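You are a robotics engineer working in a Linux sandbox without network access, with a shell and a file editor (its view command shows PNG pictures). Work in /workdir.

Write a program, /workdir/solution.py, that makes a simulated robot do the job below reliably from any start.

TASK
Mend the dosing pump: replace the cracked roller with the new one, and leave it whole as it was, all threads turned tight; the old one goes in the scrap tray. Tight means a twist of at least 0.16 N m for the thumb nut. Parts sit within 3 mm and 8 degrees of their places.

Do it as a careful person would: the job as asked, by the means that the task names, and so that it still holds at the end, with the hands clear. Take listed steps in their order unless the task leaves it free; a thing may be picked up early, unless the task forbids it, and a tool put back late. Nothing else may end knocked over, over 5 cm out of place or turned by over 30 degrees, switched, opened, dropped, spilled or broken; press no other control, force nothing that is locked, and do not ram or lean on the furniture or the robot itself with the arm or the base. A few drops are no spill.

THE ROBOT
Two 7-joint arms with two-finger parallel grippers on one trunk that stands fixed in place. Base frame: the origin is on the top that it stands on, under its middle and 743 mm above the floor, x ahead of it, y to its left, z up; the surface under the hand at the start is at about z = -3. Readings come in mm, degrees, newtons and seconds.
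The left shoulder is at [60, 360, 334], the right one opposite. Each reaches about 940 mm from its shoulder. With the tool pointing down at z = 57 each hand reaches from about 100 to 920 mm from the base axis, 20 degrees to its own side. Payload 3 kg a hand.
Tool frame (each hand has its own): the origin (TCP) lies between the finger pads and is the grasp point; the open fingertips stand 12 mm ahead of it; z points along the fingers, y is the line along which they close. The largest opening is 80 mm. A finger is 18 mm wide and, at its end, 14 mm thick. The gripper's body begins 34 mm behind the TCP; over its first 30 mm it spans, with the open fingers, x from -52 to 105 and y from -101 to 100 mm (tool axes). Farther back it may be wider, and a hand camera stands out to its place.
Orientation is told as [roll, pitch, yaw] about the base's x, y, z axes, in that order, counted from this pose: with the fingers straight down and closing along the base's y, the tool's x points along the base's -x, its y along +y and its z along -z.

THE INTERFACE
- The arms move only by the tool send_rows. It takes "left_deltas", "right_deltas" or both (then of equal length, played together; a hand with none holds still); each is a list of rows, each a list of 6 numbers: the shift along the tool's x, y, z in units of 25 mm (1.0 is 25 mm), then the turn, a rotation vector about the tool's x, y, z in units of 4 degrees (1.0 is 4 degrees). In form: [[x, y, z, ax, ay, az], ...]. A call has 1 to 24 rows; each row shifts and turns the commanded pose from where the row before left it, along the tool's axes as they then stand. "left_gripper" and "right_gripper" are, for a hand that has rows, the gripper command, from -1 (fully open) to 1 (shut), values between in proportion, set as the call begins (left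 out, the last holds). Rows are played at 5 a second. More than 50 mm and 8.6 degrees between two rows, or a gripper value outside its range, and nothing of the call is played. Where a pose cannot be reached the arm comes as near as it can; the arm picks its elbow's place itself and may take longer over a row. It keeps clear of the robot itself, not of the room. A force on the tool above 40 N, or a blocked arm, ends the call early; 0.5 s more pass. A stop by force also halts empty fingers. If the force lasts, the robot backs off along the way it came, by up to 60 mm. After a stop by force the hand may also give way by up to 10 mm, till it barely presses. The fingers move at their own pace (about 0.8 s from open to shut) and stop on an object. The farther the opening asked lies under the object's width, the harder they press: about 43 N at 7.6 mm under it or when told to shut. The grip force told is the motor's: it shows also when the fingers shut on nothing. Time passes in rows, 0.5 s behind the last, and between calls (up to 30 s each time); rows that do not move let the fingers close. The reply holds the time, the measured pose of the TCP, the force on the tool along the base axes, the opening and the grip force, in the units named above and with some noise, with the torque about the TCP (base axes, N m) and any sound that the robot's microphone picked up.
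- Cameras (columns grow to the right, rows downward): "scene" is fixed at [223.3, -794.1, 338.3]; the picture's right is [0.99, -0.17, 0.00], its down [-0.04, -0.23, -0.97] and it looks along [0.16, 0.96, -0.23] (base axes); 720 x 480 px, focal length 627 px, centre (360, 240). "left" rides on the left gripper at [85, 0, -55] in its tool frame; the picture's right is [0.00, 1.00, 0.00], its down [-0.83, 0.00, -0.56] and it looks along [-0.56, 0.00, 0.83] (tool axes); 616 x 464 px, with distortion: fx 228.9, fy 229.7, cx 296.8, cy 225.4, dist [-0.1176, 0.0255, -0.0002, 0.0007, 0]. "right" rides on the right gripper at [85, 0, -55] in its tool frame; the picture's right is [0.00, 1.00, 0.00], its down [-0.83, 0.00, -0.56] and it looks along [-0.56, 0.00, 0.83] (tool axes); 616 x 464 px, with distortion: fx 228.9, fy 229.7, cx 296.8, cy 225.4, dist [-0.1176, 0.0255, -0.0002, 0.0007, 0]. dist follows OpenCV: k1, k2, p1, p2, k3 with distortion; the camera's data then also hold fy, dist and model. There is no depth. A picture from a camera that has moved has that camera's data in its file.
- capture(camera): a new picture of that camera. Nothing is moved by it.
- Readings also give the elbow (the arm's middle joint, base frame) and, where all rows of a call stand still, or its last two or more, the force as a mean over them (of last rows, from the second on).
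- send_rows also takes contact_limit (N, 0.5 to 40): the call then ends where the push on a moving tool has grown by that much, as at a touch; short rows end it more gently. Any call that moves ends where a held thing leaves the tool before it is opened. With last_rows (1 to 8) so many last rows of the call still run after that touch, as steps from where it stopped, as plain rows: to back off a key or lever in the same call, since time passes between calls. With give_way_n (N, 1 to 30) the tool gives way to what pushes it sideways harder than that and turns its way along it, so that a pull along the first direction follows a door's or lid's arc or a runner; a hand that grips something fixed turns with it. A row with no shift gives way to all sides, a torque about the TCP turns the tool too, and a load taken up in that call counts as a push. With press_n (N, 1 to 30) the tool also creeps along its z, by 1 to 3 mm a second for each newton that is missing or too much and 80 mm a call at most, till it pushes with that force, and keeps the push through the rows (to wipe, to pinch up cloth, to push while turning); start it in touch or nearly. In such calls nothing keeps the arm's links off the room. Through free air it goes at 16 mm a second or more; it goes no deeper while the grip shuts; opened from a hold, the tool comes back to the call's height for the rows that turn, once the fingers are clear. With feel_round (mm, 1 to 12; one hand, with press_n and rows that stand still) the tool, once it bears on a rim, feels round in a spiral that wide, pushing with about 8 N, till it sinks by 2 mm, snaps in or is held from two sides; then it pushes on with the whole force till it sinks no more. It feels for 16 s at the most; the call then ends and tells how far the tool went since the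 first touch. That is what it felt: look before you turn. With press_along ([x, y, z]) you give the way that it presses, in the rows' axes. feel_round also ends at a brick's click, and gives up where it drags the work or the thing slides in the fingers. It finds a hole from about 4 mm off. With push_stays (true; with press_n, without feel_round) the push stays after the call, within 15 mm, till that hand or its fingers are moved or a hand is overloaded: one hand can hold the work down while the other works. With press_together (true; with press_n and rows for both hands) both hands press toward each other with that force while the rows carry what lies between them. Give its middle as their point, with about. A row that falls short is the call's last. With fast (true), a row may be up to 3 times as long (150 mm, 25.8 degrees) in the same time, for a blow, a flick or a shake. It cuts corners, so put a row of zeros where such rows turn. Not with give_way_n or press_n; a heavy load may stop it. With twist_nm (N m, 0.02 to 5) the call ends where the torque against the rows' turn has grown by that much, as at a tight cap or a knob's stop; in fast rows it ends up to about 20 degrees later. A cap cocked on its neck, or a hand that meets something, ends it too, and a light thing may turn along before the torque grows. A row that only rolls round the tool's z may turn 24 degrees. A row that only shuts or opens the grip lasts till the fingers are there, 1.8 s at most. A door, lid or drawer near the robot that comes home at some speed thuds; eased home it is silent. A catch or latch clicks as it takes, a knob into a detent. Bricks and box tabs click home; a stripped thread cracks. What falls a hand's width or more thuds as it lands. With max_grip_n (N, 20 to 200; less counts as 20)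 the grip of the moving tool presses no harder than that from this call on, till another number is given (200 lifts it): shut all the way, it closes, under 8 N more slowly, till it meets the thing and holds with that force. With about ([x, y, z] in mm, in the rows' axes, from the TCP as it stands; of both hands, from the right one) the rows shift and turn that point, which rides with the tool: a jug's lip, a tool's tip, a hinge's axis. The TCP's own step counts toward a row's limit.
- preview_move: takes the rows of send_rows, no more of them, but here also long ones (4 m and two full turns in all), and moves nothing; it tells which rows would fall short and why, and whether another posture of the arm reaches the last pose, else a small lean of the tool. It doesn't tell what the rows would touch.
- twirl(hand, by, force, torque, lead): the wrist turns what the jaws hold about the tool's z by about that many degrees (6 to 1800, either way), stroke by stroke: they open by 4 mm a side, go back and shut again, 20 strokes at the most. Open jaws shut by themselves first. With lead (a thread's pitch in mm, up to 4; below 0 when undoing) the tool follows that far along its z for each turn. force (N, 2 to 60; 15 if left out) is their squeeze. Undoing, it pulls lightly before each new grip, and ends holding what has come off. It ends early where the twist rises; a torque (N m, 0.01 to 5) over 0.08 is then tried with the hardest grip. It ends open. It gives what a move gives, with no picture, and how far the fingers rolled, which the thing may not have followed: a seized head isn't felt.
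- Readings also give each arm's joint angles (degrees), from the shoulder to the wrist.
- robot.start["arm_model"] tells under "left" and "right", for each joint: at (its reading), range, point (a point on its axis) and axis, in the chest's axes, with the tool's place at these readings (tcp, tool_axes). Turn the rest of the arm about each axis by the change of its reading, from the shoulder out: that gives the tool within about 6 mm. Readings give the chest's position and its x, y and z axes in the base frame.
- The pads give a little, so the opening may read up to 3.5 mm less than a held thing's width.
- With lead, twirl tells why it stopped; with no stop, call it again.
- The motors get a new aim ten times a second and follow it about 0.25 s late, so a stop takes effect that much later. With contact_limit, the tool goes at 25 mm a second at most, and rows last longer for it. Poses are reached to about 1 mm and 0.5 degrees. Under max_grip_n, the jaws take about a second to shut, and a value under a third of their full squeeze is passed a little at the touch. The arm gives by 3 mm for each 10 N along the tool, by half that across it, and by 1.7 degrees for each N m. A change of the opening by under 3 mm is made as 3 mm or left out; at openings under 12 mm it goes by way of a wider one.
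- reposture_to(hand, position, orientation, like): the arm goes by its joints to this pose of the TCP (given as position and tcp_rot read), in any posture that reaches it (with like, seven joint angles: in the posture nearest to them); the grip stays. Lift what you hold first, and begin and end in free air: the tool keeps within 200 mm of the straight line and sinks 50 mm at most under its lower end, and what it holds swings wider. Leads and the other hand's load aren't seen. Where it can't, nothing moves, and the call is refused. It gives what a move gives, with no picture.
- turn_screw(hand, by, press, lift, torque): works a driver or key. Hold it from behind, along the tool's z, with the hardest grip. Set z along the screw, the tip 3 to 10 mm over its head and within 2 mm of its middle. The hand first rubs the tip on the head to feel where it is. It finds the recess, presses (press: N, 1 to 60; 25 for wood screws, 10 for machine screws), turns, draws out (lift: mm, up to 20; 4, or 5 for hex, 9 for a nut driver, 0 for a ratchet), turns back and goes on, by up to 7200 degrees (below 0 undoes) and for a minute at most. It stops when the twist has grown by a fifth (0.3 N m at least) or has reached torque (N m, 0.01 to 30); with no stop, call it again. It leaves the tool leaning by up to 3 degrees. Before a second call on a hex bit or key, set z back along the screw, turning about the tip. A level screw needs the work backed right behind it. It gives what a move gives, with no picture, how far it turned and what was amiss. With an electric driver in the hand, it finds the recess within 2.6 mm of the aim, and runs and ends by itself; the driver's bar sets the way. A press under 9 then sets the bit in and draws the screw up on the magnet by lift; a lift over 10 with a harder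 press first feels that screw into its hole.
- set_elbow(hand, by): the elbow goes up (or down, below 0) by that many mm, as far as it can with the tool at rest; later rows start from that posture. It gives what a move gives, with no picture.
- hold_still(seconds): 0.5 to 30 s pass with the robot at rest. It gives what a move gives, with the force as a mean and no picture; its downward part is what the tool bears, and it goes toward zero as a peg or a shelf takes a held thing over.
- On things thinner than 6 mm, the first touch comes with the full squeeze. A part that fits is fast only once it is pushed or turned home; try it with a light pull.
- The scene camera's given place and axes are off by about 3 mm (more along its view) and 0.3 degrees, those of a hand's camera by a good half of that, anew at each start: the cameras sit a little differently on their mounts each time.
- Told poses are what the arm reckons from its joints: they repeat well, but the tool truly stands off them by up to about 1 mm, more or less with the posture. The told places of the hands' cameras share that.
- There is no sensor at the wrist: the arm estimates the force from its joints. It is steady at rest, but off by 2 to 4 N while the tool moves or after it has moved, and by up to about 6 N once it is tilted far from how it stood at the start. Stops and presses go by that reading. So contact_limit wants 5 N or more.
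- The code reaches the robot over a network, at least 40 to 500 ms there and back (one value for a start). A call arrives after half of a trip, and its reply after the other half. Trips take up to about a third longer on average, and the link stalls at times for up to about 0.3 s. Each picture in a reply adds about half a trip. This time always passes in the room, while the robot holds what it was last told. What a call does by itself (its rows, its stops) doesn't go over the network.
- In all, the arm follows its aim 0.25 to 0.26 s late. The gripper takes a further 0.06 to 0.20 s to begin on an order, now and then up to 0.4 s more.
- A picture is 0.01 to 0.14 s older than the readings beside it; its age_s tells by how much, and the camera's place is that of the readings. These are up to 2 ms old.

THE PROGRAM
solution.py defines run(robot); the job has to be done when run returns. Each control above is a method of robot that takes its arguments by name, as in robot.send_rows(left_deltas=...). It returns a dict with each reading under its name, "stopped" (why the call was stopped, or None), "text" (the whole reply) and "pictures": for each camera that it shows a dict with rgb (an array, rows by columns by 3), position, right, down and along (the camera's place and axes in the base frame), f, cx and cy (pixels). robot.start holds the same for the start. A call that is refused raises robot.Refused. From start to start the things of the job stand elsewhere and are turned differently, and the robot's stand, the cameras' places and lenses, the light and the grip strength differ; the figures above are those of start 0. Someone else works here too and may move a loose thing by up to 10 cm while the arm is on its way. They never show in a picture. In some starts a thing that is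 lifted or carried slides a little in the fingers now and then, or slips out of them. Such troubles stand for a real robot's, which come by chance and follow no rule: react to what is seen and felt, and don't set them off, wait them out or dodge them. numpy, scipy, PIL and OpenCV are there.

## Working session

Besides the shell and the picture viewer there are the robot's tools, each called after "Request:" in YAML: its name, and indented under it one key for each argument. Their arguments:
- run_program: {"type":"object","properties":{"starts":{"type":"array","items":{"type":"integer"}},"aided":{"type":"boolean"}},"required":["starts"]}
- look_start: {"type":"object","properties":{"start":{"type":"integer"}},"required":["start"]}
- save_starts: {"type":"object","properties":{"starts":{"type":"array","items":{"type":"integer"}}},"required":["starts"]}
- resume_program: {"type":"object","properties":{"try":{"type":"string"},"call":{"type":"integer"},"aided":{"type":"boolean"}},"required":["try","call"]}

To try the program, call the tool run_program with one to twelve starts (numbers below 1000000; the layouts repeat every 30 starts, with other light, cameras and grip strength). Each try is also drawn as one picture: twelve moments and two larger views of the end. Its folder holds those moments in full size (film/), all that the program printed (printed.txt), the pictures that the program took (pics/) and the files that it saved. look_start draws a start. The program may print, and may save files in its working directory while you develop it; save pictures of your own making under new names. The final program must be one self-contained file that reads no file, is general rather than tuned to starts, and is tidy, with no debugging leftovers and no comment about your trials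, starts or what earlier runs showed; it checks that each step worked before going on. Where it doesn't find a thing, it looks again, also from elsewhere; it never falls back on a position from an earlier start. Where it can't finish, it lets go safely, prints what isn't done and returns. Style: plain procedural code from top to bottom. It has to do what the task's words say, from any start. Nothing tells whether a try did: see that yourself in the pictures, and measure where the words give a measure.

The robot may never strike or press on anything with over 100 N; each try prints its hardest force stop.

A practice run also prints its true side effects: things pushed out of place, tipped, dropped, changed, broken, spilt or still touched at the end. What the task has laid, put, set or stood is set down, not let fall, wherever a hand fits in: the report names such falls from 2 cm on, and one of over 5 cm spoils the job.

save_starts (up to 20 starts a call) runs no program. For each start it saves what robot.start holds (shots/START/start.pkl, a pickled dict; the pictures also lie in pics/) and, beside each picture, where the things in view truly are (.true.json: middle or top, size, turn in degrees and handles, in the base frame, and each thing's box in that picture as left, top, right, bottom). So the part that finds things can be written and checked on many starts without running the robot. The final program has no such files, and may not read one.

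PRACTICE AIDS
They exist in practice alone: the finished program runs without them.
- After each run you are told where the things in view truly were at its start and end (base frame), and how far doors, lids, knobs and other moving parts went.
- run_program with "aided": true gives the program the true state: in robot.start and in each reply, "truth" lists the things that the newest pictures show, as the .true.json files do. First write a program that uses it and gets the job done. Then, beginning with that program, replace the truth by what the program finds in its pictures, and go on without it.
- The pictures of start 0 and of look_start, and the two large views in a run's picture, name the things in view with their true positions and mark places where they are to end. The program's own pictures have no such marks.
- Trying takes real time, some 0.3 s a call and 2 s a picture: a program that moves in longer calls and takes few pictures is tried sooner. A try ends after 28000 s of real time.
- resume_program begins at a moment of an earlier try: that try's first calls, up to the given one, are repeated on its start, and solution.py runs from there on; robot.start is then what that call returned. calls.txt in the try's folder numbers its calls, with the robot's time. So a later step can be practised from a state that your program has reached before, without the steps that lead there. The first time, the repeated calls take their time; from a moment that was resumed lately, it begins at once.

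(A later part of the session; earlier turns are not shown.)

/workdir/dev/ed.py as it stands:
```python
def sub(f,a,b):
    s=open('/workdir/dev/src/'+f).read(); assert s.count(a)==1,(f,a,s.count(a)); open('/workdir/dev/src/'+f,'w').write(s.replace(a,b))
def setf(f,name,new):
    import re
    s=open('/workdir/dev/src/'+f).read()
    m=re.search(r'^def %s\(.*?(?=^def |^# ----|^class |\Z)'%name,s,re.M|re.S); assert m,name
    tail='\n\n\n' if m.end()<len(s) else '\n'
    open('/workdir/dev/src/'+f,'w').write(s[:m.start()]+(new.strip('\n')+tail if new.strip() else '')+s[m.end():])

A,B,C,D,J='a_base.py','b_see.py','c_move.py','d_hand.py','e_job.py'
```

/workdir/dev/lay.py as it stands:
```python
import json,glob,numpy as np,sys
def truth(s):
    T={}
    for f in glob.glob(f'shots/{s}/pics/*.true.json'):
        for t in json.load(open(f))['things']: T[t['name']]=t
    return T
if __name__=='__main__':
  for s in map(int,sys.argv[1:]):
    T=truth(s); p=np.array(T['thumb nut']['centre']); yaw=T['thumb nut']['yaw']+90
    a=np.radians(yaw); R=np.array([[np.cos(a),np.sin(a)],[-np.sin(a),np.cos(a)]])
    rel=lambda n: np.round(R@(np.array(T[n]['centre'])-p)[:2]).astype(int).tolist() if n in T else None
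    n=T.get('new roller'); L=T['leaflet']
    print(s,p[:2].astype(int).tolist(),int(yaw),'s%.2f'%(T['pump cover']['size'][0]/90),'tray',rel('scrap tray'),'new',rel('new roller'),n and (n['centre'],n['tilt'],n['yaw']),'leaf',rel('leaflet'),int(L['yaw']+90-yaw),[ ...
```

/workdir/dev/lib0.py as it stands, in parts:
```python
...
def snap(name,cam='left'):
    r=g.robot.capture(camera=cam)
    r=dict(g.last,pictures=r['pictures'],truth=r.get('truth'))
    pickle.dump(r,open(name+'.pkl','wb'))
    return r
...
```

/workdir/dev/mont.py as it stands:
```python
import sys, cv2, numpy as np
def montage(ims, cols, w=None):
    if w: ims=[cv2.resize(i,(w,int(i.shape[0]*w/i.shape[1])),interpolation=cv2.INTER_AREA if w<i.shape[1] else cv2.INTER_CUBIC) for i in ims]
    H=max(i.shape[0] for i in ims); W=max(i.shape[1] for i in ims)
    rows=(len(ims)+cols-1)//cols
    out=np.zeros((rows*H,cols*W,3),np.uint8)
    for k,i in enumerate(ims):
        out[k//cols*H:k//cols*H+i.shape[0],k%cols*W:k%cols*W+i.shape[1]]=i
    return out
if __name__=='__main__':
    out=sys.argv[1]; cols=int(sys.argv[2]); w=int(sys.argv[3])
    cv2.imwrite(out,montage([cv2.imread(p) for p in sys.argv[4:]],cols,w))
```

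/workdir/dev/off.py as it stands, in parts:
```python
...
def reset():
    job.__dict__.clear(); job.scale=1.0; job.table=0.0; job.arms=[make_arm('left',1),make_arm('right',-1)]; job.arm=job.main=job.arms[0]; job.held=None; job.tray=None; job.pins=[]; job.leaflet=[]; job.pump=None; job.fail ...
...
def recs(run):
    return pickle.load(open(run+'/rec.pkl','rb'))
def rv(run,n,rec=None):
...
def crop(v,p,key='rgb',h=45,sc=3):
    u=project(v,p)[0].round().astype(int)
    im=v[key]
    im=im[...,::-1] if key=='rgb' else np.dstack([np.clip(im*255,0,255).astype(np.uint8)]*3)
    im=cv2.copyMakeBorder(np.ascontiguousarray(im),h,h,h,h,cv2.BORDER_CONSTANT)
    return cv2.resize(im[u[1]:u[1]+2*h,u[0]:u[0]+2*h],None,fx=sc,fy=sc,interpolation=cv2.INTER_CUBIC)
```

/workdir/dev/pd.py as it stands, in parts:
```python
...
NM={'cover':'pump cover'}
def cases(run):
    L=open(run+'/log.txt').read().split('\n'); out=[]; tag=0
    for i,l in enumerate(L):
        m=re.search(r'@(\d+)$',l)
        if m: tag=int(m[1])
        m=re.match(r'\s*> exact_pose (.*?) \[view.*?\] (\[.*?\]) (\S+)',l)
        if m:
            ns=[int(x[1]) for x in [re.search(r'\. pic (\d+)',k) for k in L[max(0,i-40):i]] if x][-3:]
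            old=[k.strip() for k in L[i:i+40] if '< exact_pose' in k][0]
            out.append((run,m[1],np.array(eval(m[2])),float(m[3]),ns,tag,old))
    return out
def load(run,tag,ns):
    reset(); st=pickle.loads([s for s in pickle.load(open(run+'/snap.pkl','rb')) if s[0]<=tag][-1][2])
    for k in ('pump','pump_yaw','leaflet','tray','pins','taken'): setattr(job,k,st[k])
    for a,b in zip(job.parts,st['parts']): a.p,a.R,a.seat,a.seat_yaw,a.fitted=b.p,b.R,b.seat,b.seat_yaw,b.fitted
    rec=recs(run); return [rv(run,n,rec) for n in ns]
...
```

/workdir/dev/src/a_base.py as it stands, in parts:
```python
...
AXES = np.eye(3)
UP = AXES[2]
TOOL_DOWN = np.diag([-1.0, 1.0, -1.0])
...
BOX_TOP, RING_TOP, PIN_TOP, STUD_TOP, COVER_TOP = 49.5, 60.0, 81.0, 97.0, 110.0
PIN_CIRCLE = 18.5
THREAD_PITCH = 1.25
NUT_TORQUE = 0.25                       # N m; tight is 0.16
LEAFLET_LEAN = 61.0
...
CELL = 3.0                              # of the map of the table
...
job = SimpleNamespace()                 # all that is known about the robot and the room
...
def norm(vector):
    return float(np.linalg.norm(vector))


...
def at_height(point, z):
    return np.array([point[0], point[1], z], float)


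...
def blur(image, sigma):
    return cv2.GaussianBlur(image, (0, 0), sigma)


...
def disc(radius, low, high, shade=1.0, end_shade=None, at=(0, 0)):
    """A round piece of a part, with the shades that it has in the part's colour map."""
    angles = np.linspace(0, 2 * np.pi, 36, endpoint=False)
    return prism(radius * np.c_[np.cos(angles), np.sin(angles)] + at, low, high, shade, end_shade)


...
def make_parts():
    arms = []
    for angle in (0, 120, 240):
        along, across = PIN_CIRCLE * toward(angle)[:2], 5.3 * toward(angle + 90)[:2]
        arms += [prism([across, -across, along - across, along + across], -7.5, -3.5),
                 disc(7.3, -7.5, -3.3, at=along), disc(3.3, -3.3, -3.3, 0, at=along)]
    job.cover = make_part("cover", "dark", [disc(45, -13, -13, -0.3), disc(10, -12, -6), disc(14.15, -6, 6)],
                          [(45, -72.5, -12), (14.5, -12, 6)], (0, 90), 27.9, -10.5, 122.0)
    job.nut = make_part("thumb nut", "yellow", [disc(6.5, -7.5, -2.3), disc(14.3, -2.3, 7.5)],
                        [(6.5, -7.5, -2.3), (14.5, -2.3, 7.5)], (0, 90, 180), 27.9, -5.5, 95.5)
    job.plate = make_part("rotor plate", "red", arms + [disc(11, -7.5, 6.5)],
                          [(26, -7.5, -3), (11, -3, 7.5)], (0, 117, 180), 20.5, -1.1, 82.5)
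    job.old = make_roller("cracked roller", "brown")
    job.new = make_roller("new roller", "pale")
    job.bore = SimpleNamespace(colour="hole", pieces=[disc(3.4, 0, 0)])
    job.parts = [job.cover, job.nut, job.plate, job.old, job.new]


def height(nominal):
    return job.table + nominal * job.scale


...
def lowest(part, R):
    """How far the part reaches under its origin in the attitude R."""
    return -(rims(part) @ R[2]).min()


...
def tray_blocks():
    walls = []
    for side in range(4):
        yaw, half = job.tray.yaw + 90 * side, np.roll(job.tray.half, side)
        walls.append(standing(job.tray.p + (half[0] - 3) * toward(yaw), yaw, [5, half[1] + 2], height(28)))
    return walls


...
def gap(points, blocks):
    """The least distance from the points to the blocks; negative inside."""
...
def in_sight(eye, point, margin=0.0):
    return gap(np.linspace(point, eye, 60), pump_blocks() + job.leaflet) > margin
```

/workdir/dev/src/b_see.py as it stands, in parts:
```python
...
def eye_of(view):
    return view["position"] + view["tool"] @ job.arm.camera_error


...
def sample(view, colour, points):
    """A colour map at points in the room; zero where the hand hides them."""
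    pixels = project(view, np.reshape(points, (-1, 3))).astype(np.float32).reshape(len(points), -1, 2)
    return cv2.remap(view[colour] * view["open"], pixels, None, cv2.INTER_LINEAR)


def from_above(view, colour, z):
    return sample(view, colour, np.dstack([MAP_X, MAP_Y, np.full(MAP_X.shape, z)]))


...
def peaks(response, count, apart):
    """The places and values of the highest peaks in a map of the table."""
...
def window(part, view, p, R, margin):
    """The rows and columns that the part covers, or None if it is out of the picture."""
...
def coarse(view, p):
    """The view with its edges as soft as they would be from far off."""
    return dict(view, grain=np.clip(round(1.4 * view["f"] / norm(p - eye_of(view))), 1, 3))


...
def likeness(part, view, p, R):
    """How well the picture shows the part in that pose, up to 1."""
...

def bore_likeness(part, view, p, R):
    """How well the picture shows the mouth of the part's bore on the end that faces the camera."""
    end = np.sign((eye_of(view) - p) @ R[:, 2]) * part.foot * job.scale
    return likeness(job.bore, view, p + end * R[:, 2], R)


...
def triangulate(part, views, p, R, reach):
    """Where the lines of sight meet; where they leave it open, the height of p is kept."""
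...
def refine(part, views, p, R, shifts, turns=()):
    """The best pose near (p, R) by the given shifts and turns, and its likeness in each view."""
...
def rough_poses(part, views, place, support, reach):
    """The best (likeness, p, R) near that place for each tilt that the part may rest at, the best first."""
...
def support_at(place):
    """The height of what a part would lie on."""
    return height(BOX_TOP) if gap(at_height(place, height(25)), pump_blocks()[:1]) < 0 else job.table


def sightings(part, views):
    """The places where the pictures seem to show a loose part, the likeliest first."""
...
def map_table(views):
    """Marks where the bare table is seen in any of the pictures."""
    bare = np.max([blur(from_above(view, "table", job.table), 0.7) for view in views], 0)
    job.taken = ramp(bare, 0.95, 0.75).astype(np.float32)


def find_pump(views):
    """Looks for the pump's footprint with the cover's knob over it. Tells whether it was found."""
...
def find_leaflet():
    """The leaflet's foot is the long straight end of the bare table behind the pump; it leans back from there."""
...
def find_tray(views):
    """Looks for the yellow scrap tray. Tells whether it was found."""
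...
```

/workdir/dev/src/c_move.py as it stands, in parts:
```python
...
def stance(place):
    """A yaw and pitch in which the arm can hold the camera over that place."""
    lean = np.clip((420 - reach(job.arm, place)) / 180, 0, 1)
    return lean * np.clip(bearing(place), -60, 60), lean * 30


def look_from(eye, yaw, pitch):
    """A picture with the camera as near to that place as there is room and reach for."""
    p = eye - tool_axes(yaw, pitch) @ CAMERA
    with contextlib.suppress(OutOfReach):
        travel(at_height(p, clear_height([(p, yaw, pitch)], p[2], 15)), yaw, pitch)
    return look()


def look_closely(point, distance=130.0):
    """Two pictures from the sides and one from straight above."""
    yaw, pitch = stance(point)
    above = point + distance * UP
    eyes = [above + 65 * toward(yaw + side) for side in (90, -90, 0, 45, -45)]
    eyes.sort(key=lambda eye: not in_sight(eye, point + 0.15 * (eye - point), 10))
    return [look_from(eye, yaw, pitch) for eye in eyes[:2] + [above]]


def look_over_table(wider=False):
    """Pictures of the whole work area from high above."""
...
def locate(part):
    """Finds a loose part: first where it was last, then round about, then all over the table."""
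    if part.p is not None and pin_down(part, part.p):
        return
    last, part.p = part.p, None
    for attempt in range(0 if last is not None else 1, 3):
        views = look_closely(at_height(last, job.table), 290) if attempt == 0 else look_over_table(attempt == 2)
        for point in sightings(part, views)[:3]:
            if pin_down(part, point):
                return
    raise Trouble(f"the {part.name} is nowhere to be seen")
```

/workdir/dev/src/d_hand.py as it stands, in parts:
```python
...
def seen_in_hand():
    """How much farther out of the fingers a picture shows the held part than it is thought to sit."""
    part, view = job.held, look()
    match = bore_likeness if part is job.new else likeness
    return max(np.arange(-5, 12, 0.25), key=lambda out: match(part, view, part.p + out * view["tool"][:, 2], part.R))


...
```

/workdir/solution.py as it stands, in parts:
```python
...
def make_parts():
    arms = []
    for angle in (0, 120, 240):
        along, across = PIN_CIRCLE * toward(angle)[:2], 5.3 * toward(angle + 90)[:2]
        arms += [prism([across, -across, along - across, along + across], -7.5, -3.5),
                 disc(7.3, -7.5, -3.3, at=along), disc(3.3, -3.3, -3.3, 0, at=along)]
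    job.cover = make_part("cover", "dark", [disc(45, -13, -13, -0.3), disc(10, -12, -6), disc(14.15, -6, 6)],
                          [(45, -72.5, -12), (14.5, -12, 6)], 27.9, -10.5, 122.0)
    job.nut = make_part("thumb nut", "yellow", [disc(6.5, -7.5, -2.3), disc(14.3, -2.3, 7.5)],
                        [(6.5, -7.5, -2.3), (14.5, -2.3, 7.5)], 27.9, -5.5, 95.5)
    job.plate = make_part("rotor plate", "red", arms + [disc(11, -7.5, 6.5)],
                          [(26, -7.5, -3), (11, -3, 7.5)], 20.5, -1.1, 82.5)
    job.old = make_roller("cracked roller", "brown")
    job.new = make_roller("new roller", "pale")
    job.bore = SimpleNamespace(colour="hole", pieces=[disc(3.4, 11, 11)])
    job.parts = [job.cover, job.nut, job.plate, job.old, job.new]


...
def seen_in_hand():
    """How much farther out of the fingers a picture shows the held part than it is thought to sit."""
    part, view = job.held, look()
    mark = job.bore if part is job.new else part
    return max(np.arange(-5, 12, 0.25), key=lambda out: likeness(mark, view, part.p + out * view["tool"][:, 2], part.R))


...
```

```bash
cd /workdir/dev && cat > /tmp/p2.py <<'E'
exec(open('ed.py').read())
setf(B,'bore_likeness','')
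sub(A,'''pieces=[disc(3.4, 0, 0)])''','''pieces=[disc(3.4, 11, 11)])''')
sub(D,'''    match = bore_likeness if part is job.new else likeness
    return max(np.arange(-5, 12, 0.25), key=lambda out: match(part, view, part.p + out * view["tool"][:, 2], part.R))''','''    mark = job.bore if part is job.new else part
    return max(np.arange(-5, 12, 0.25), key=lambda out: likeness(mark, view, part.p + out * view["tool"][:, 2], part.R))''')
setf(B,'exact_pose','''
def nut_way_up(views, p, R):
    """A flat nut has the same outline either way up, but its top is plain and its underside has a collar."""
    rim = p + NUT_RIM * job.scale * R[:, 2]
    upright = R if R[2, 2] > 0 else R @ TOOL_DOWN
    rings = job.scale * np.array([disc(radius, 5, 5)[0][:36] for radius in np.arange(6, 11, 0.5)]) @ upright.T + rim
    sectors = [sample(view, "light", rings).reshape(len(rings), 12, 3).mean(2) for view in views]
    ridge = np.median(np.abs(np.diff(sectors, 2, axis=1)).max(1))
    R = upright @ TOOL_DOWN if ridge > 0.035 else upright
    return rim - NUT_RIM * job.scale * R[:, 2], R


def exact_pose(part, views, place, support, reach):
    """(p, R, likeness in each view) of a part near that place: at rest on a flat top, unless it clearly leans."""
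    soft, fits = [coarse(view, place) for view in views], []
    for _, p, R in rough_poses(part, views, place, support, reach):
        resting = [UP] if part is job.plate or abs(R[2, 2]) < 0.9 else []
        for turns, doubt in ((resting, 0.0), (R.T if part is job.plate else R.T[:2], 0.06)):
            fit = refine(part, views, *refine(part, soft, p, R, AXES, turns)[:2], AXES, turns)
            fits.append((np.mean(fit[2]) - doubt, *fit))
    _, p, R, likes = max(fits, key=lambda fit: fit[0])
    if part is job.nut and abs(R[2, 2]) > 0.7:
        p, R = nut_way_up(views, p, R)
    if len(part.body) == 1 and R[2, 2] < 0:
        R = R @ TOOL_DOWN
    return p, R, likes
''')
sub(A,'''PIN_CIRCLE = 18.5
''','''PIN_CIRCLE = 18.5
NUT_RIM = 2.6                           # the middle of the knurled rim, over the middle of the nut
''')
E
python /tmp/p2.py; sed -i 's/Pool(8)/Pool(2)/' pd.py; timeout 570 python pd.py '03[023]_start*' | cut -c1-150
```

```text
200 cases; mean time 2.089
030_start11 thumb nut 46 [-0.4, -0.6, 1.7] 20 0 [0.82, 0.78, 0.8] 1.9  4.6],R(t3.6 y160.1),[0.73,0.68,0.82]]
030_start24 new roller 32 [14.4, -82.7, -8.4] 90 0 [0.03, 0.03, 0.03] 1.4  0.6],R(t88.8 y-1.3),[0.04,0.03,0.04]]
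030_start27 thumb nut 57 [49.4, -39.9, -4.1] 0 0 [0.0, 0.0, 0.0] 1.1  -4.1],R(t0.0 y38.3),[0.00,0.00,0.00]]
030_start27 thumb nut 63 [1.7, -0.7, 1.2] 14 0 [0.85, 0.72, 0.8] 2.4  -0.4],R(t4.9 y38.2),[0.77,0.74,0.73]]
030_start28 cracked roller 23 [13.1, -8.6, -26.3] 0 0 [0.87, 0.86, 0.86] 1.5 -8.4],R(t7.5 y-23.8),[0.90,0.90,0.91]]
030_start28 new roller 27 [2.5, -3.2, 0.6] 0 0 [0.0, 0.0, 0.0] 0.2 8, 9.6],R(t0.0 y0.0),[0.00,0.00,0.00]]
030_start28 new roller 33 [77.0, -587.1, 1.3] 90 0 [0.58, 0.58, 0.58] 1.1 8.6],R(t54.9 y160.1),[0.33,0.34,0.33]]
030_start28 new roller 36 [97.0, -472.7, 21.9] 90 0 [0.52, 0.52, 0.51] 1.2  8.8],R(t89.3 y88.8),[0.48,0.48,0.47]]
030_start28 new roller 43 [72.2, -581.4, 0.5] 0 0 [0.44, 0.45, 0.43] 1.0 7, 9.6],R(t6.4 y0.0),[0.45,0.47,0.45]]
030_start28 new roller 46 [133.5, -489.3, -1.3] 90 0 [0.48, 0.48, 0.47] 1.1  8.3],R(t88.8 y89.2),[0.48,0.48,0.48]]
030_start28 new roller 54 [78.1, -588.1, 0.6] 90 0 [0.56, 0.59, 0.57] 1.1 7.8],R(t54.2 y134.4),[0.36,0.36,0.33]]
030_start28 new roller 57 [133.3, -489.0, -0.7] 90 0 [0.48, 0.49, 0.49] 1.0  8.3],R(t86.9 y89.1),[0.48,0.49,0.49]]
030_start28 new roller 64 [128.8, -486.3, 2.4] 90 0 [0.48, 0.48, 0.47] 1.2  8.7],R(t87.7 y88.8),[0.47,0.47,0.46]]
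030_start28 new roller 72 [130.7, -487.3, 1.4] 90 0 [0.47, 0.47, 0.47] 1.2  8.5],R(t88.0 y88.7),[0.47,0.46,0.46]]
030_start28 new roller 79 [127.3, -486.0, 3.8] 90 0 [0.48, 0.48, 0.48] 1.1  8.5],R(t89.0 y88.6),[0.47,0.46,0.46]]
030_start28 new roller 87 [130.5, -487.3, 1.6] 90 0 [0.47, 0.47, 0.47] 1.1  8.6],R(t89.1 y88.7),[0.46,0.46,0.46]]
030_start28 new roller 94 [128.5, -486.4, 3.0] 90 0 [0.49, 0.48, 0.49] 1.1  8.7],R(t89.4 y88.7),[0.48,0.47,0.47]]
030_start28 new roller 102 [124.9, -484.7, 5.3] 90 0 [0.49, 0.51, 0.48] 1.1  8.3],R(t87.7 y88.7),[0.47,0.49,0.47]]
030_start28 new roller 109 [128.9, -486.6, 2.5] 90 0 [0.49, 0.48, 0.49] 1.1  8.6],R(t89.0 y88.6),[0.48,0.47,0.48]]
030_start28 new roller 117 [93.8, -601.6, 1.1] 90 0 [0.6, 0.58, 0.59] 1.1 , 9.8],R(t7.4 y-0.2),[0.51,0.50,0.51]]
030_start28 new roller 124 [93.5, -601.3, 1.3] 90 0 [0.6, 0.59, 0.59] 1.1  10.6],R(t19.8 y1.4),[0.61,0.61,0.62]]
032_start14 cracked roller 23 [2.1, 0.7, -3.3] 0 0 [0.52, 0.48, 0.54] 1.5 0, 7.6],R(t3.1 y6.0),[0.57,0.43,0.56]]
032_start16 cover 10 [-6.3, -16.9, -1.7] 90 0 [0.08, 0.06, 0.04] 2.6 59.9],R(t89.5 y91.1),[0.05,0.04,0.13]]
032_start16 new roller 70 [3.2, -2.9, -3.0] 0 0 [0.87, 0.91, 0.91] 1.4 0, 7.0],R(t0.4 y0.0),[0.87,0.90,0.91]]
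032_start17 cracked roller 24 [0.7, -0.8, -3.4] 0 0 [0.38, 0.42, 0.4] 1.4 8, 8.7],R(t4.5 y5.5),[0.43,0.38,0.39]]
032_start17 new roller 32 [87.3, 69.0, -9.6] 90 0 [0.12, 0.15, 0.15] 1.4 -3.4],R(t80.2 y-2.8),[0.14,0.14,0.15]]
032_start17 new roller 38 [171.7, -169.6, -2.3] 90 0 [0.17, 0.26, 0.16] 1.5 0, 8.4],R(t5.2 y0.1),[0.21,0.20,0.08]]
032_start17 new roller 41 [112.7, 70.4, -2.9] 90 0 [0.41, 0.0, 0.58] 1.2  1.4],R(t88.0 y-2.6),[0.60,0.00,0.49]]
032_start17 new roller 44 [96.2, -81.9, -1.8] 90 0 [0.45, 0.0, 0.56] 1.1  1.5],R(t89.9 y-3.3),[0.55,0.00,0.58]]
032_start17 thumb nut 85 [85.8, -80.6, -13.6] 90 155 [0.12, 0.0, 0.0] 1.5  0.4],R(t0.0 y130.3),[0.00,0.00,0.00]]
032_start17 thumb nut 91 [65.4, -219.7, -13.4] 84 155 [0.4, 0.46, 0.44] 1.7 3.0],R(t83.6 y146.4),[0.30,0.18,0.26]]
032_start17 thumb nut 94 [81.0, -120.3, -14.1] 0 155 [0.42, 0.33, 0.23] 1.9 .0],R(t93.9 y-111.5),[0.28,0.30,0.45]]
032_start17 thumb nut 101 [-2.5, 1.8, -20.6] 180 155 [0.88, 0.88, 0.58] 1.8  1.4],R(t3.8 y130.2),[0.89,0.90,0.58]]
032_start17 thumb nut 104 [-2.6, 3.0, -19.1] 180 155 [0.87, 0.86, 0.56] 1.8 3.4],R(t10.6 y130.1),[0.84,0.85,0.73]]
032_start17 thumb nut 107 [-2.6, 1.7, -20.7] 180 155 [0.9, 0.87, 0.57] 1.8  1.2],R(t2.0 y130.1),[0.90,0.89,0.58]]
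032_start17 thumb nut 110 [-2.9, 3.2, -18.8] 180 155 [0.8, 0.88, 0.72] 1.6  3.5],R(t3.7 y130.2),[0.80,0.89,0.75]]
032_start17 thumb nut 113 [-2.5, 1.8, -20.9] 180 155 [0.9, 0.87, 0.48] 1.8  1.2],R(t4.0 y130.2),[0.90,0.89,0.52]]
033_start35 new roller 34 [-30.7, -60.4, 19.0] 90 0 [0.21, 0.01, 0.01] 1.5 35.9],R(t61.3 y86.9),[0.20,0.03,0.01]]
033_start53 new roller 28 [-1.4, 1.0, 3.3] 0 0 [0.84, 0.88, 0.88] 1.4 , 7.3],R(t0.9 y-0.0),[0.82,0.89,0.90]]
033_start59 thumb nut 17 [-256.5, 95.7, 57.3] 90 90 [0.25, 0.0, 0.25] 1.4 1.0],R(t96.6 y-86.5),[0.25,0.00,0.23]]
033_start59 thumb nut 59 [2.9, -0.4, 2.6] 90 90 [0.91, 0.88, 0.6] 1.4 1.9],R(t92.8 y-93.2),[0.89,0.87,0.66]]
033_start59 thumb nut 71 [2.8, -0.3, 2.7] 90 90 [0.89, 0.9, 0.59] 1.3 1.7],R(t92.5 y-93.3),[0.88,0.89,0.65]]
```

```bash
cd /workdir/dev && grep -E "pin_down cover|< pin_down|< sightings|\. pic|< exact" runs/032_start16/log.txt | sed -n 10,75p | tr -s ' ' | tr '\n' ' ' | sed 's/ call [0-9]*//g; s/\. pic //g' | cut -c1-1500; cat > /tmp/v1.py <<'E'
exec(open('/workdir/dev/off.py').read())
rows=[]
reset(); run='/workdir/runs/032_start16'; rec=recs(run)
vs=[rv(run,n,rec) for n in (13,14,15,16,18,19)]
t=vs[2]['truth']['pump cover']; print(t); p=np.array(t['centre']); p[2]=t['foot_top_z'][1]-6
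for v in vs: v['mix']=0.5*v['dark']+0.5*(1-v['table'])
for k in ('rgb','dark','mix'):
    rows.append(np.hstack([cv2.resize(crop(v,p,k,60,2),(200,200)) for v in vs]))
cv2.imwrite('/tmp/a.png',np.vstack(rows))
E
python /tmp/v1.py
```

```text
 9  > pin_down cover [192.8, -151.2, 72.5]   10  11  12  < exact_pose [[192.7, -146.1, 59.9],R(t89.5 y91.1),[0.05,0.04,0.13]]   < pin_down False EST cover [192.8, -151.2, 72.5] err [13.8, -56.2, 0.4] truetilt 0  13  14  15  < sightings []   16  17  18  19  < sightings []   20  21  22  23  24  < sightings []   25  26  27  28  < sightings []   29  30  31  32  33  < sightings []   34  35  36  37  < sightings []   38  39  40  41  42  < sightings []   43  44  45  46  < sightings [[179.1, -95.8, 72.5]]   > pin_down cover [179.1, -95.8, 72.5]   47  48  49  < exact_pose [[179.0, -94.2, 70.9],R(t0.6 y-30.2),[0.71,0.66,0.64]]   < pin_down True EST cover [179.0, -94.2, 71.7] err [-0.0, 0.8, -0.4] truetilt 0  50  51  52  53  54  55  56  57  58  59  60 
{'name': 'pump cover', 'centre': [179.0, -95.0, 39.0], 'size': [91.0, 91.0, 78.0], 'yaw': -143.0, 'tilt': 0, 'foot_top_z': [0.0, 78.0]}
```

View /tmp/a.png

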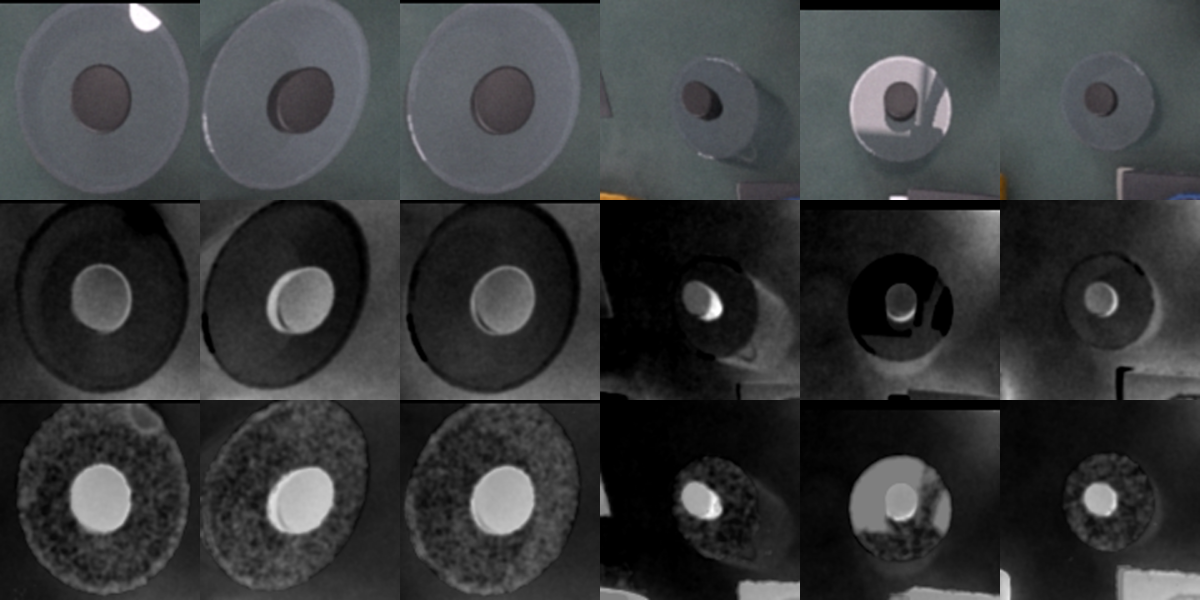

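```bash
cd /workdir/dev && cat > sg.py <<'E'
# sg.py pattern : replays sightings offline against the truth
import sys,re
_m=__name__; __name__='x'
exec(open('/workdir/dev/pd.py').read()); __name__=_m
def scases(run):
    L=open(run+'/log.txt').read().split('\n'); out=[]; tag=0; pics=[]
    for i,l in enumerate(L):
        m=re.search(r'@(\d+)$',l)
        if m: tag=int(m[1]); pics=[]
        if re.search('< pin_down|< sightings',l): pics=[]
        m=re.search(r'\. pic (\d+)',l)
        if m: pics.append(int(m[1]))
        m=re.match(r'\s*> sightings (.*?) \[view',l)
        if m and tag: out.append((run,m[1],list(pics),tag))
    return out
def sone(c):
    run,name,ns,tag=c
    vs=load(run,tag,ns); part=[p for p in job.parts if p.name==name][0]; part.p=None
    t0=time.process_time(); s=sightings(part,vs); dt=time.process_time()-t0
    t=vs[-1]['truth'].get(NM.get(name,name))
    return run.split('/')[-1],name,ns,t['centre'],t['tilt'],[round(norm((p-t['centre'])[:2])) for p in s],round(dt,1)
if __name__=='__main__':
    cs=[c for r in sorted(glob.glob('/workdir/runs/'+sys.argv[1])) if glob.glob(r+'/snap.pkl') for c in scases(r)[:int(sys.argv[2])]]
    for r in Pool(2).map(sone,cs,1): print(*r)
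E
timeout 570 python sg.py '03[023]_start*' 5
```

```text
multiprocessing.pool.RemoteTraceback: 
"""
Traceback (most recent call last):
  File "/workdir/dev/sg.py", line 18, in sone
    vs=load(run,tag,ns); part=[p for p in job.parts if p.name==name][0]; part.p=None
  File "<string>", line 20, in load
KeyError: 'pump_yaw'
"""

The above exception was the direct cause of the following exception:

Traceback (most recent call last):
  File "/workdir/dev/sg.py", line 24, in <module>
    for r in Pool(2).map(sone,cs,1): print(*r)
             ~~~~~~~~~~~^^^^^^^^^^^
KeyError: 'pump_yaw'
```

```bash
cd /workdir/dev && sed -i 's/if m and tag: out/if m and tag>12: out/' sg.py && timeout 570 python sg.py '03[023]_start*' 5
```

```text
030_start24 new roller [35, 36, 37] [412.0, 171.0, 10.0] 0 [0, 44, 169] 0.4
030_start27 thumb nut [60, 61, 62] [178.0, 264.0, 0.0] 0 [1, 429, 399, 503, 456, 531] 1.4
030_start28 new roller [30, 31, 32] [297.0, 103.0, 9.0] 0 [595, 507] 0.6
030_start28 new roller [39, 40, 41, 42] [297.0, 103.0, 9.0] 0 [591, 508] 0.8
030_start28 new roller [49, 50, 51, 52, 53] [297.0, 103.0, 9.0] 0 [595, 505] 0.9
030_start28 new roller [60, 61, 62, 63] [297.0, 103.0, 9.0] 0 [606, 504] 0.6
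030_start28 new roller [67, 68, 69, 70, 71] [297.0, 103.0, 9.0] 0 [607, 502] 0.7
032_start16 cover [13, 14, 15] [179.0, -95.0, 39.0] 0 [] 2.0
032_start16 cover [16, 17, 18, 19] [179.0, -95.0, 39.0] 0 [] 5.2
032_start16 cover [20, 21, 22, 23, 24] [179.0, -95.0, 39.0] 0 [] 8.9
032_start16 cover [25, 26, 27, 28] [179.0, -95.0, 39.0] 0 [] 5.5
032_start16 cover [29, 30, 31, 32, 33] [179.0, -95.0, 39.0] 0 [] 8.1
032_start17 new roller [35, 36, 37] [193.0, 125.0, 8.0] 0 [247, 132, 126] 0.4
032_start17 new roller [47, 48, 49, 50] [193.0, 125.0, 8.0] 0 [2, 131, 212, 135, 214, 152, 173] 1.5
032_start17 thumb nut [88, 89, 90] [274.0, -1.0, 27.0] 155 [233, 213, 188, 148] 1.6
032_start17 thumb nut [97, 98, 99, 100] [274.0, -1.0, 27.0] 155 [2, 149, 110, 233, 210, 131, 161, 199] 2.1
033_start35 new roller [37, 38, 39] [363.0, 191.0, 7.0] 0 [1, 126] 0.7
033_start52 rotor plate [40, 41, 42] [361.0, -5.0, 4.0] 0 [4] 2.7
033_start52 rotor plate [46, 47, 48, 49] [361.0, -5.0, 4.0] 0 [4] 7.0
033_start52 rotor plate [50, 51, 52, 53, 54] [361.0, -5.0, 4.0] 0 [4] 7.5
033_start52 rotor plate [55, 56, 57, 58] [361.0, -5.0, 4.0] 0 [3] 7.1
033_start52 rotor plate [59, 60, 61, 62, 63] [361.0, -5.0, 4.0] 0 [3] 7.4
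033_start59 thumb nut [20, 21, 22] [527.0, -25.0, 10.0] 90 [4, 293, 284, 225, 336] 2.1
```

```bash
cd /workdir/dev && cat > /tmp/v3.py <<'E'
__name__='x'
exec(open('/workdir/dev/sg.py').read())
for run,name,ns,tag in scases('/workdir/runs/032_start16')[:3]:
    vs=load(run,tag,ns); part=job.cover; part.p=None; p=np.array([179,-95,72.])
    size=22/CELL
    for v in vs:
        plan=from_above(v,'dark',job.table+72.5)
        pk=peaks(blur(plan,.25*size)-blur(plan,size),40,25)
        rank=[i for i,(q,_) in enumerate(pk) if norm((q-p)[:2])<10]
        q=triangulate(part,[v],p,AXES,8)
        print(rank,round(likeness(part,v,q,AXES),2),end=' | ')
    print([(round(l,2),q.round(0)) for l,q,R in rough_poses(part,vs,p,job.table,8)])
for run,name,ns,tag in scases('/workdir/runs/032_start17')[:3:2]:
    vs=load(run,tag,ns); p=np.array([193,125,8.]) if 'new' in name else np.array([272,1,5.])
    print(name,[(in_sight(eye_of(v),p),eye_of(v).round(0)) for v in vs],job.pump)
E
python /tmp/v3.py
```

```text
[] 0.67 | [23] 0.75 | [35] 0.64 | [(np.float64(0.63), array([179., -94.,  69.])), (np.float64(0.13), array([174., -95.,  48.]))]
[] 0.64 | [] 0.0 | [] 0.6 | [37] 0.65 | [(np.float64(0.46), array([179., -95.,  71.])), (np.float64(0.19), array([169., -94.,  36.]))]
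[] 0.0 | [] 0.0 | [] 0.0 | [] 0.63 | [] 0.6 | [(np.float64(0.24), array([178., -95.,  68.])), (np.float64(0.11), array([179., -90.,  50.]))]
new roller [(np.True_, array([268., 250., 286.])), (np.True_, array([267., 119., 287.])), (np.True_, array([267., 185., 287.]))] [344.3747167  114.46417734   0.        ]
thumb nut [(np.True_, array([367.,  14., 287.])), (np.True_, array([ 366., -117.,  287.])), (np.True_, array([367., -51., 287.]))] [344.3747167  114.46417734   0.        ]
```

```bash
cd /workdir/dev && cat > /tmp/p3.py <<'E'
exec(open('ed.py').read())
setf(B,'sightings','''
def spots(plan, width):
    """The places where something of about that width stands out in a map of the table, however faintly."""
    size = width / CELL
    round_about = blur(plan, 0.8 * size)
    spread = np.sqrt(np.maximum(blur(plan ** 2, 0.8 * size) - round_about ** 2, 0) + 0.05 ** 2)
    return [place for place, value in peaks((blur(plan, 0.25 * size) - round_about) / spread, 14, 25) if value > 0.4]


def sightings(part, views):
    """The places where the pictures seem to show a loose part, the likeliest first."""
    others = [pin for pin in job.pins if part is job.new and norm(pin - part.seat) > 1]
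    seeds, found = [], []
    for view, support, rise in itertools.product(views, (job.table, height(BOX_TOP)), {part.foot, part.radius}):
        for place in spots(from_above(view, part.colour, support + rise), part.width):
            point = at_height(place, support + rise)
            if support_at(place) == support and in_sight(eye_of(view), point) and \\
                    all(norm(point - seed) > 10 for seed in seeds):
                seeds.append(point)
    for seed in seeds:
        seen = [view for view in views if in_sight(eye_of(view), seed) and window(part, view, seed, AXES, 0)]
        if not seen:
            continue
        like, p, R = rough_poses(part, seen, seed, support_at(seed), 8)[0]
        resting = -12 < p[2] - lowest(part, R) - support_at(p) < (50 if norm((p - job.pump)[:2]) < 45 else 25)
        if like > 0.4 and resting and gap(p, tray_blocks()) > 0 and all(norm(p - pin) > 12 for pin in others):
            found.append((like * min(len(seen), 3) ** 0.3, p))
    places = []
    for _, p in sorted(found, key=lambda item: -item[0]):
        if all(norm(p - other) > 20 for other in places):
            places.append(p)
    return places
''')
sub(C,'''def look_closely(point, distance=130.0):
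    """Two pictures from the sides and one from straight above."""
    yaw, pitch = stance(point)
''','''def look_closely(point, distance=130.0, least_pitch=0.0):
    """Two pictures from the sides and one from straight above."""
    yaw, pitch = stance(point)
''')
sub(C,'''[look_from(eye, yaw, pitch) for eye in eyes[:2]''','''[look_from(eye, yaw, max(pitch, least_pitch)) for eye in eyes[:2]''')
sub(C,'''views = look_closely(at_height(last, job.table), 290) if attempt == 0 else look_over_table(attempt == 2)''','''views = look_over_table(attempt == 2) if attempt else look_closely(at_height(last, job.table), 310, 22)''')
E
python /tmp/p3.py; timeout 570 python sg.py '03[023]_start*' 3
cat > sv.py <<'E'
# sv.py pattern: replays the survey
import sys
_m=__name__; __name__='x'
exec(open('/workdir/dev/pd.py').read()); __name__=_m
def f(run):
    reset(); rec=recs(run); vs=[rv(run,n,rec) for n in (2,3,4,5)]
    map_table(vs); ok=find_pump(vs) and find_tray(vs)
    if not ok: return run[-11:],'NOT FOUND'
    job.table=job.cover.p[2]-job.cover.seat_height; find_leaflet()
    T={}
    for _,r in rec[::-1]:
        for t in r.get('truth') or []: T[t['name']]=t
    return run[-7:],[round(norm((p-T['new roller']['centre'])[:2])) for p in sightings(job.new,vs)[:2]]
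if __name__=='__main__': print(*Pool(2).map(f,sorted(glob.glob('/workdir/runs/'+sys.argv[1])),1))
E
python sv.py '03[023]_start*'
```

```text
030_start24 new roller [35, 36, 37] [412.0, 171.0, 10.0] 0 [0, 44, 115] 0.4
030_start27 thumb nut [60, 61, 62] [178.0, 264.0, 0.0] 0 [1, 427, 402, 427, 539] 1.4
030_start28 new roller [30, 31, 32] [297.0, 103.0, 9.0] 0 [595, 507] 0.8
030_start28 new roller [39, 40, 41, 42] [297.0, 103.0, 9.0] 0 [591, 508] 1.1
030_start28 new roller [49, 50, 51, 52, 53] [297.0, 103.0, 9.0] 0 [595, 505] 1.3
032_start16 cover [13, 14, 15] [179.0, -95.0, 39.0] 0 [1] 4.3
032_start16 cover [16, 17, 18, 19] [179.0, -95.0, 39.0] 0 [0] 6.3
032_start16 cover [20, 21, 22, 23, 24] [179.0, -95.0, 39.0] 0 [3] 8.9
032_start17 new roller [35, 36, 37] [193.0, 125.0, 8.0] 0 [211, 247, 132, 217, 126] 1.0
032_start17 new roller [47, 48, 49, 50] [193.0, 125.0, 8.0] 0 [2, 131, 212, 135, 215] 1.8
032_start17 thumb nut [88, 89, 90] [274.0, -1.0, 27.0] 155 [234, 172, 207, 148] 1.1
033_start35 new roller [37, 38, 39] [363.0, 191.0, 7.0] 0 [1, 111, 126] 0.9
033_start52 rotor plate [40, 41, 42] [361.0, -5.0, 4.0] 0 [4] 0.6
033_start52 rotor plate [46, 47, 48, 49] [361.0, -5.0, 4.0] 0 [4] 1.4
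033_start52 rotor plate [50, 51, 52, 53, 54] [361.0, -5.0, 4.0] 0 [4] 2.8
033_start59 thumb nut [20, 21, 22] [527.0, -25.0, 10.0] 90 [4, 294, 282, 225, 335] 1.9
('start11', [3, 155]) ('start19', [1, 209]) ('start24', [1, 174]) ('start25', [2, 206]) ('start27', [2, 121]) ('start28', [4, 95]) ('_start8', [1, 404]) ('_start9', [1, 153]) ('_start1', [0, 142]) ('start14', [1, 397]) ('start16', [3, 283]) ('start17', [2, 150]) ('start20', [2, 221]) ('start25', [2, 206]) ('start27', [2, 40]) ('start28', [4, 95]) ('_start3', [1, 231]) ('_start4', [2, 338]) ('start30', [3, 243]) ('start32', [2, 45]) ('start35', [0, 69]) ('start36', [2, 317]) ('start42', [3, 117]) ('start43', [1, 102]) ('start45', [6, 176]) ('start51', [4, 221]) ('start52', [1, 118]) ('start53', [1, 467]) ('start56', [1, 121]) ('start59', [2, 95])
```

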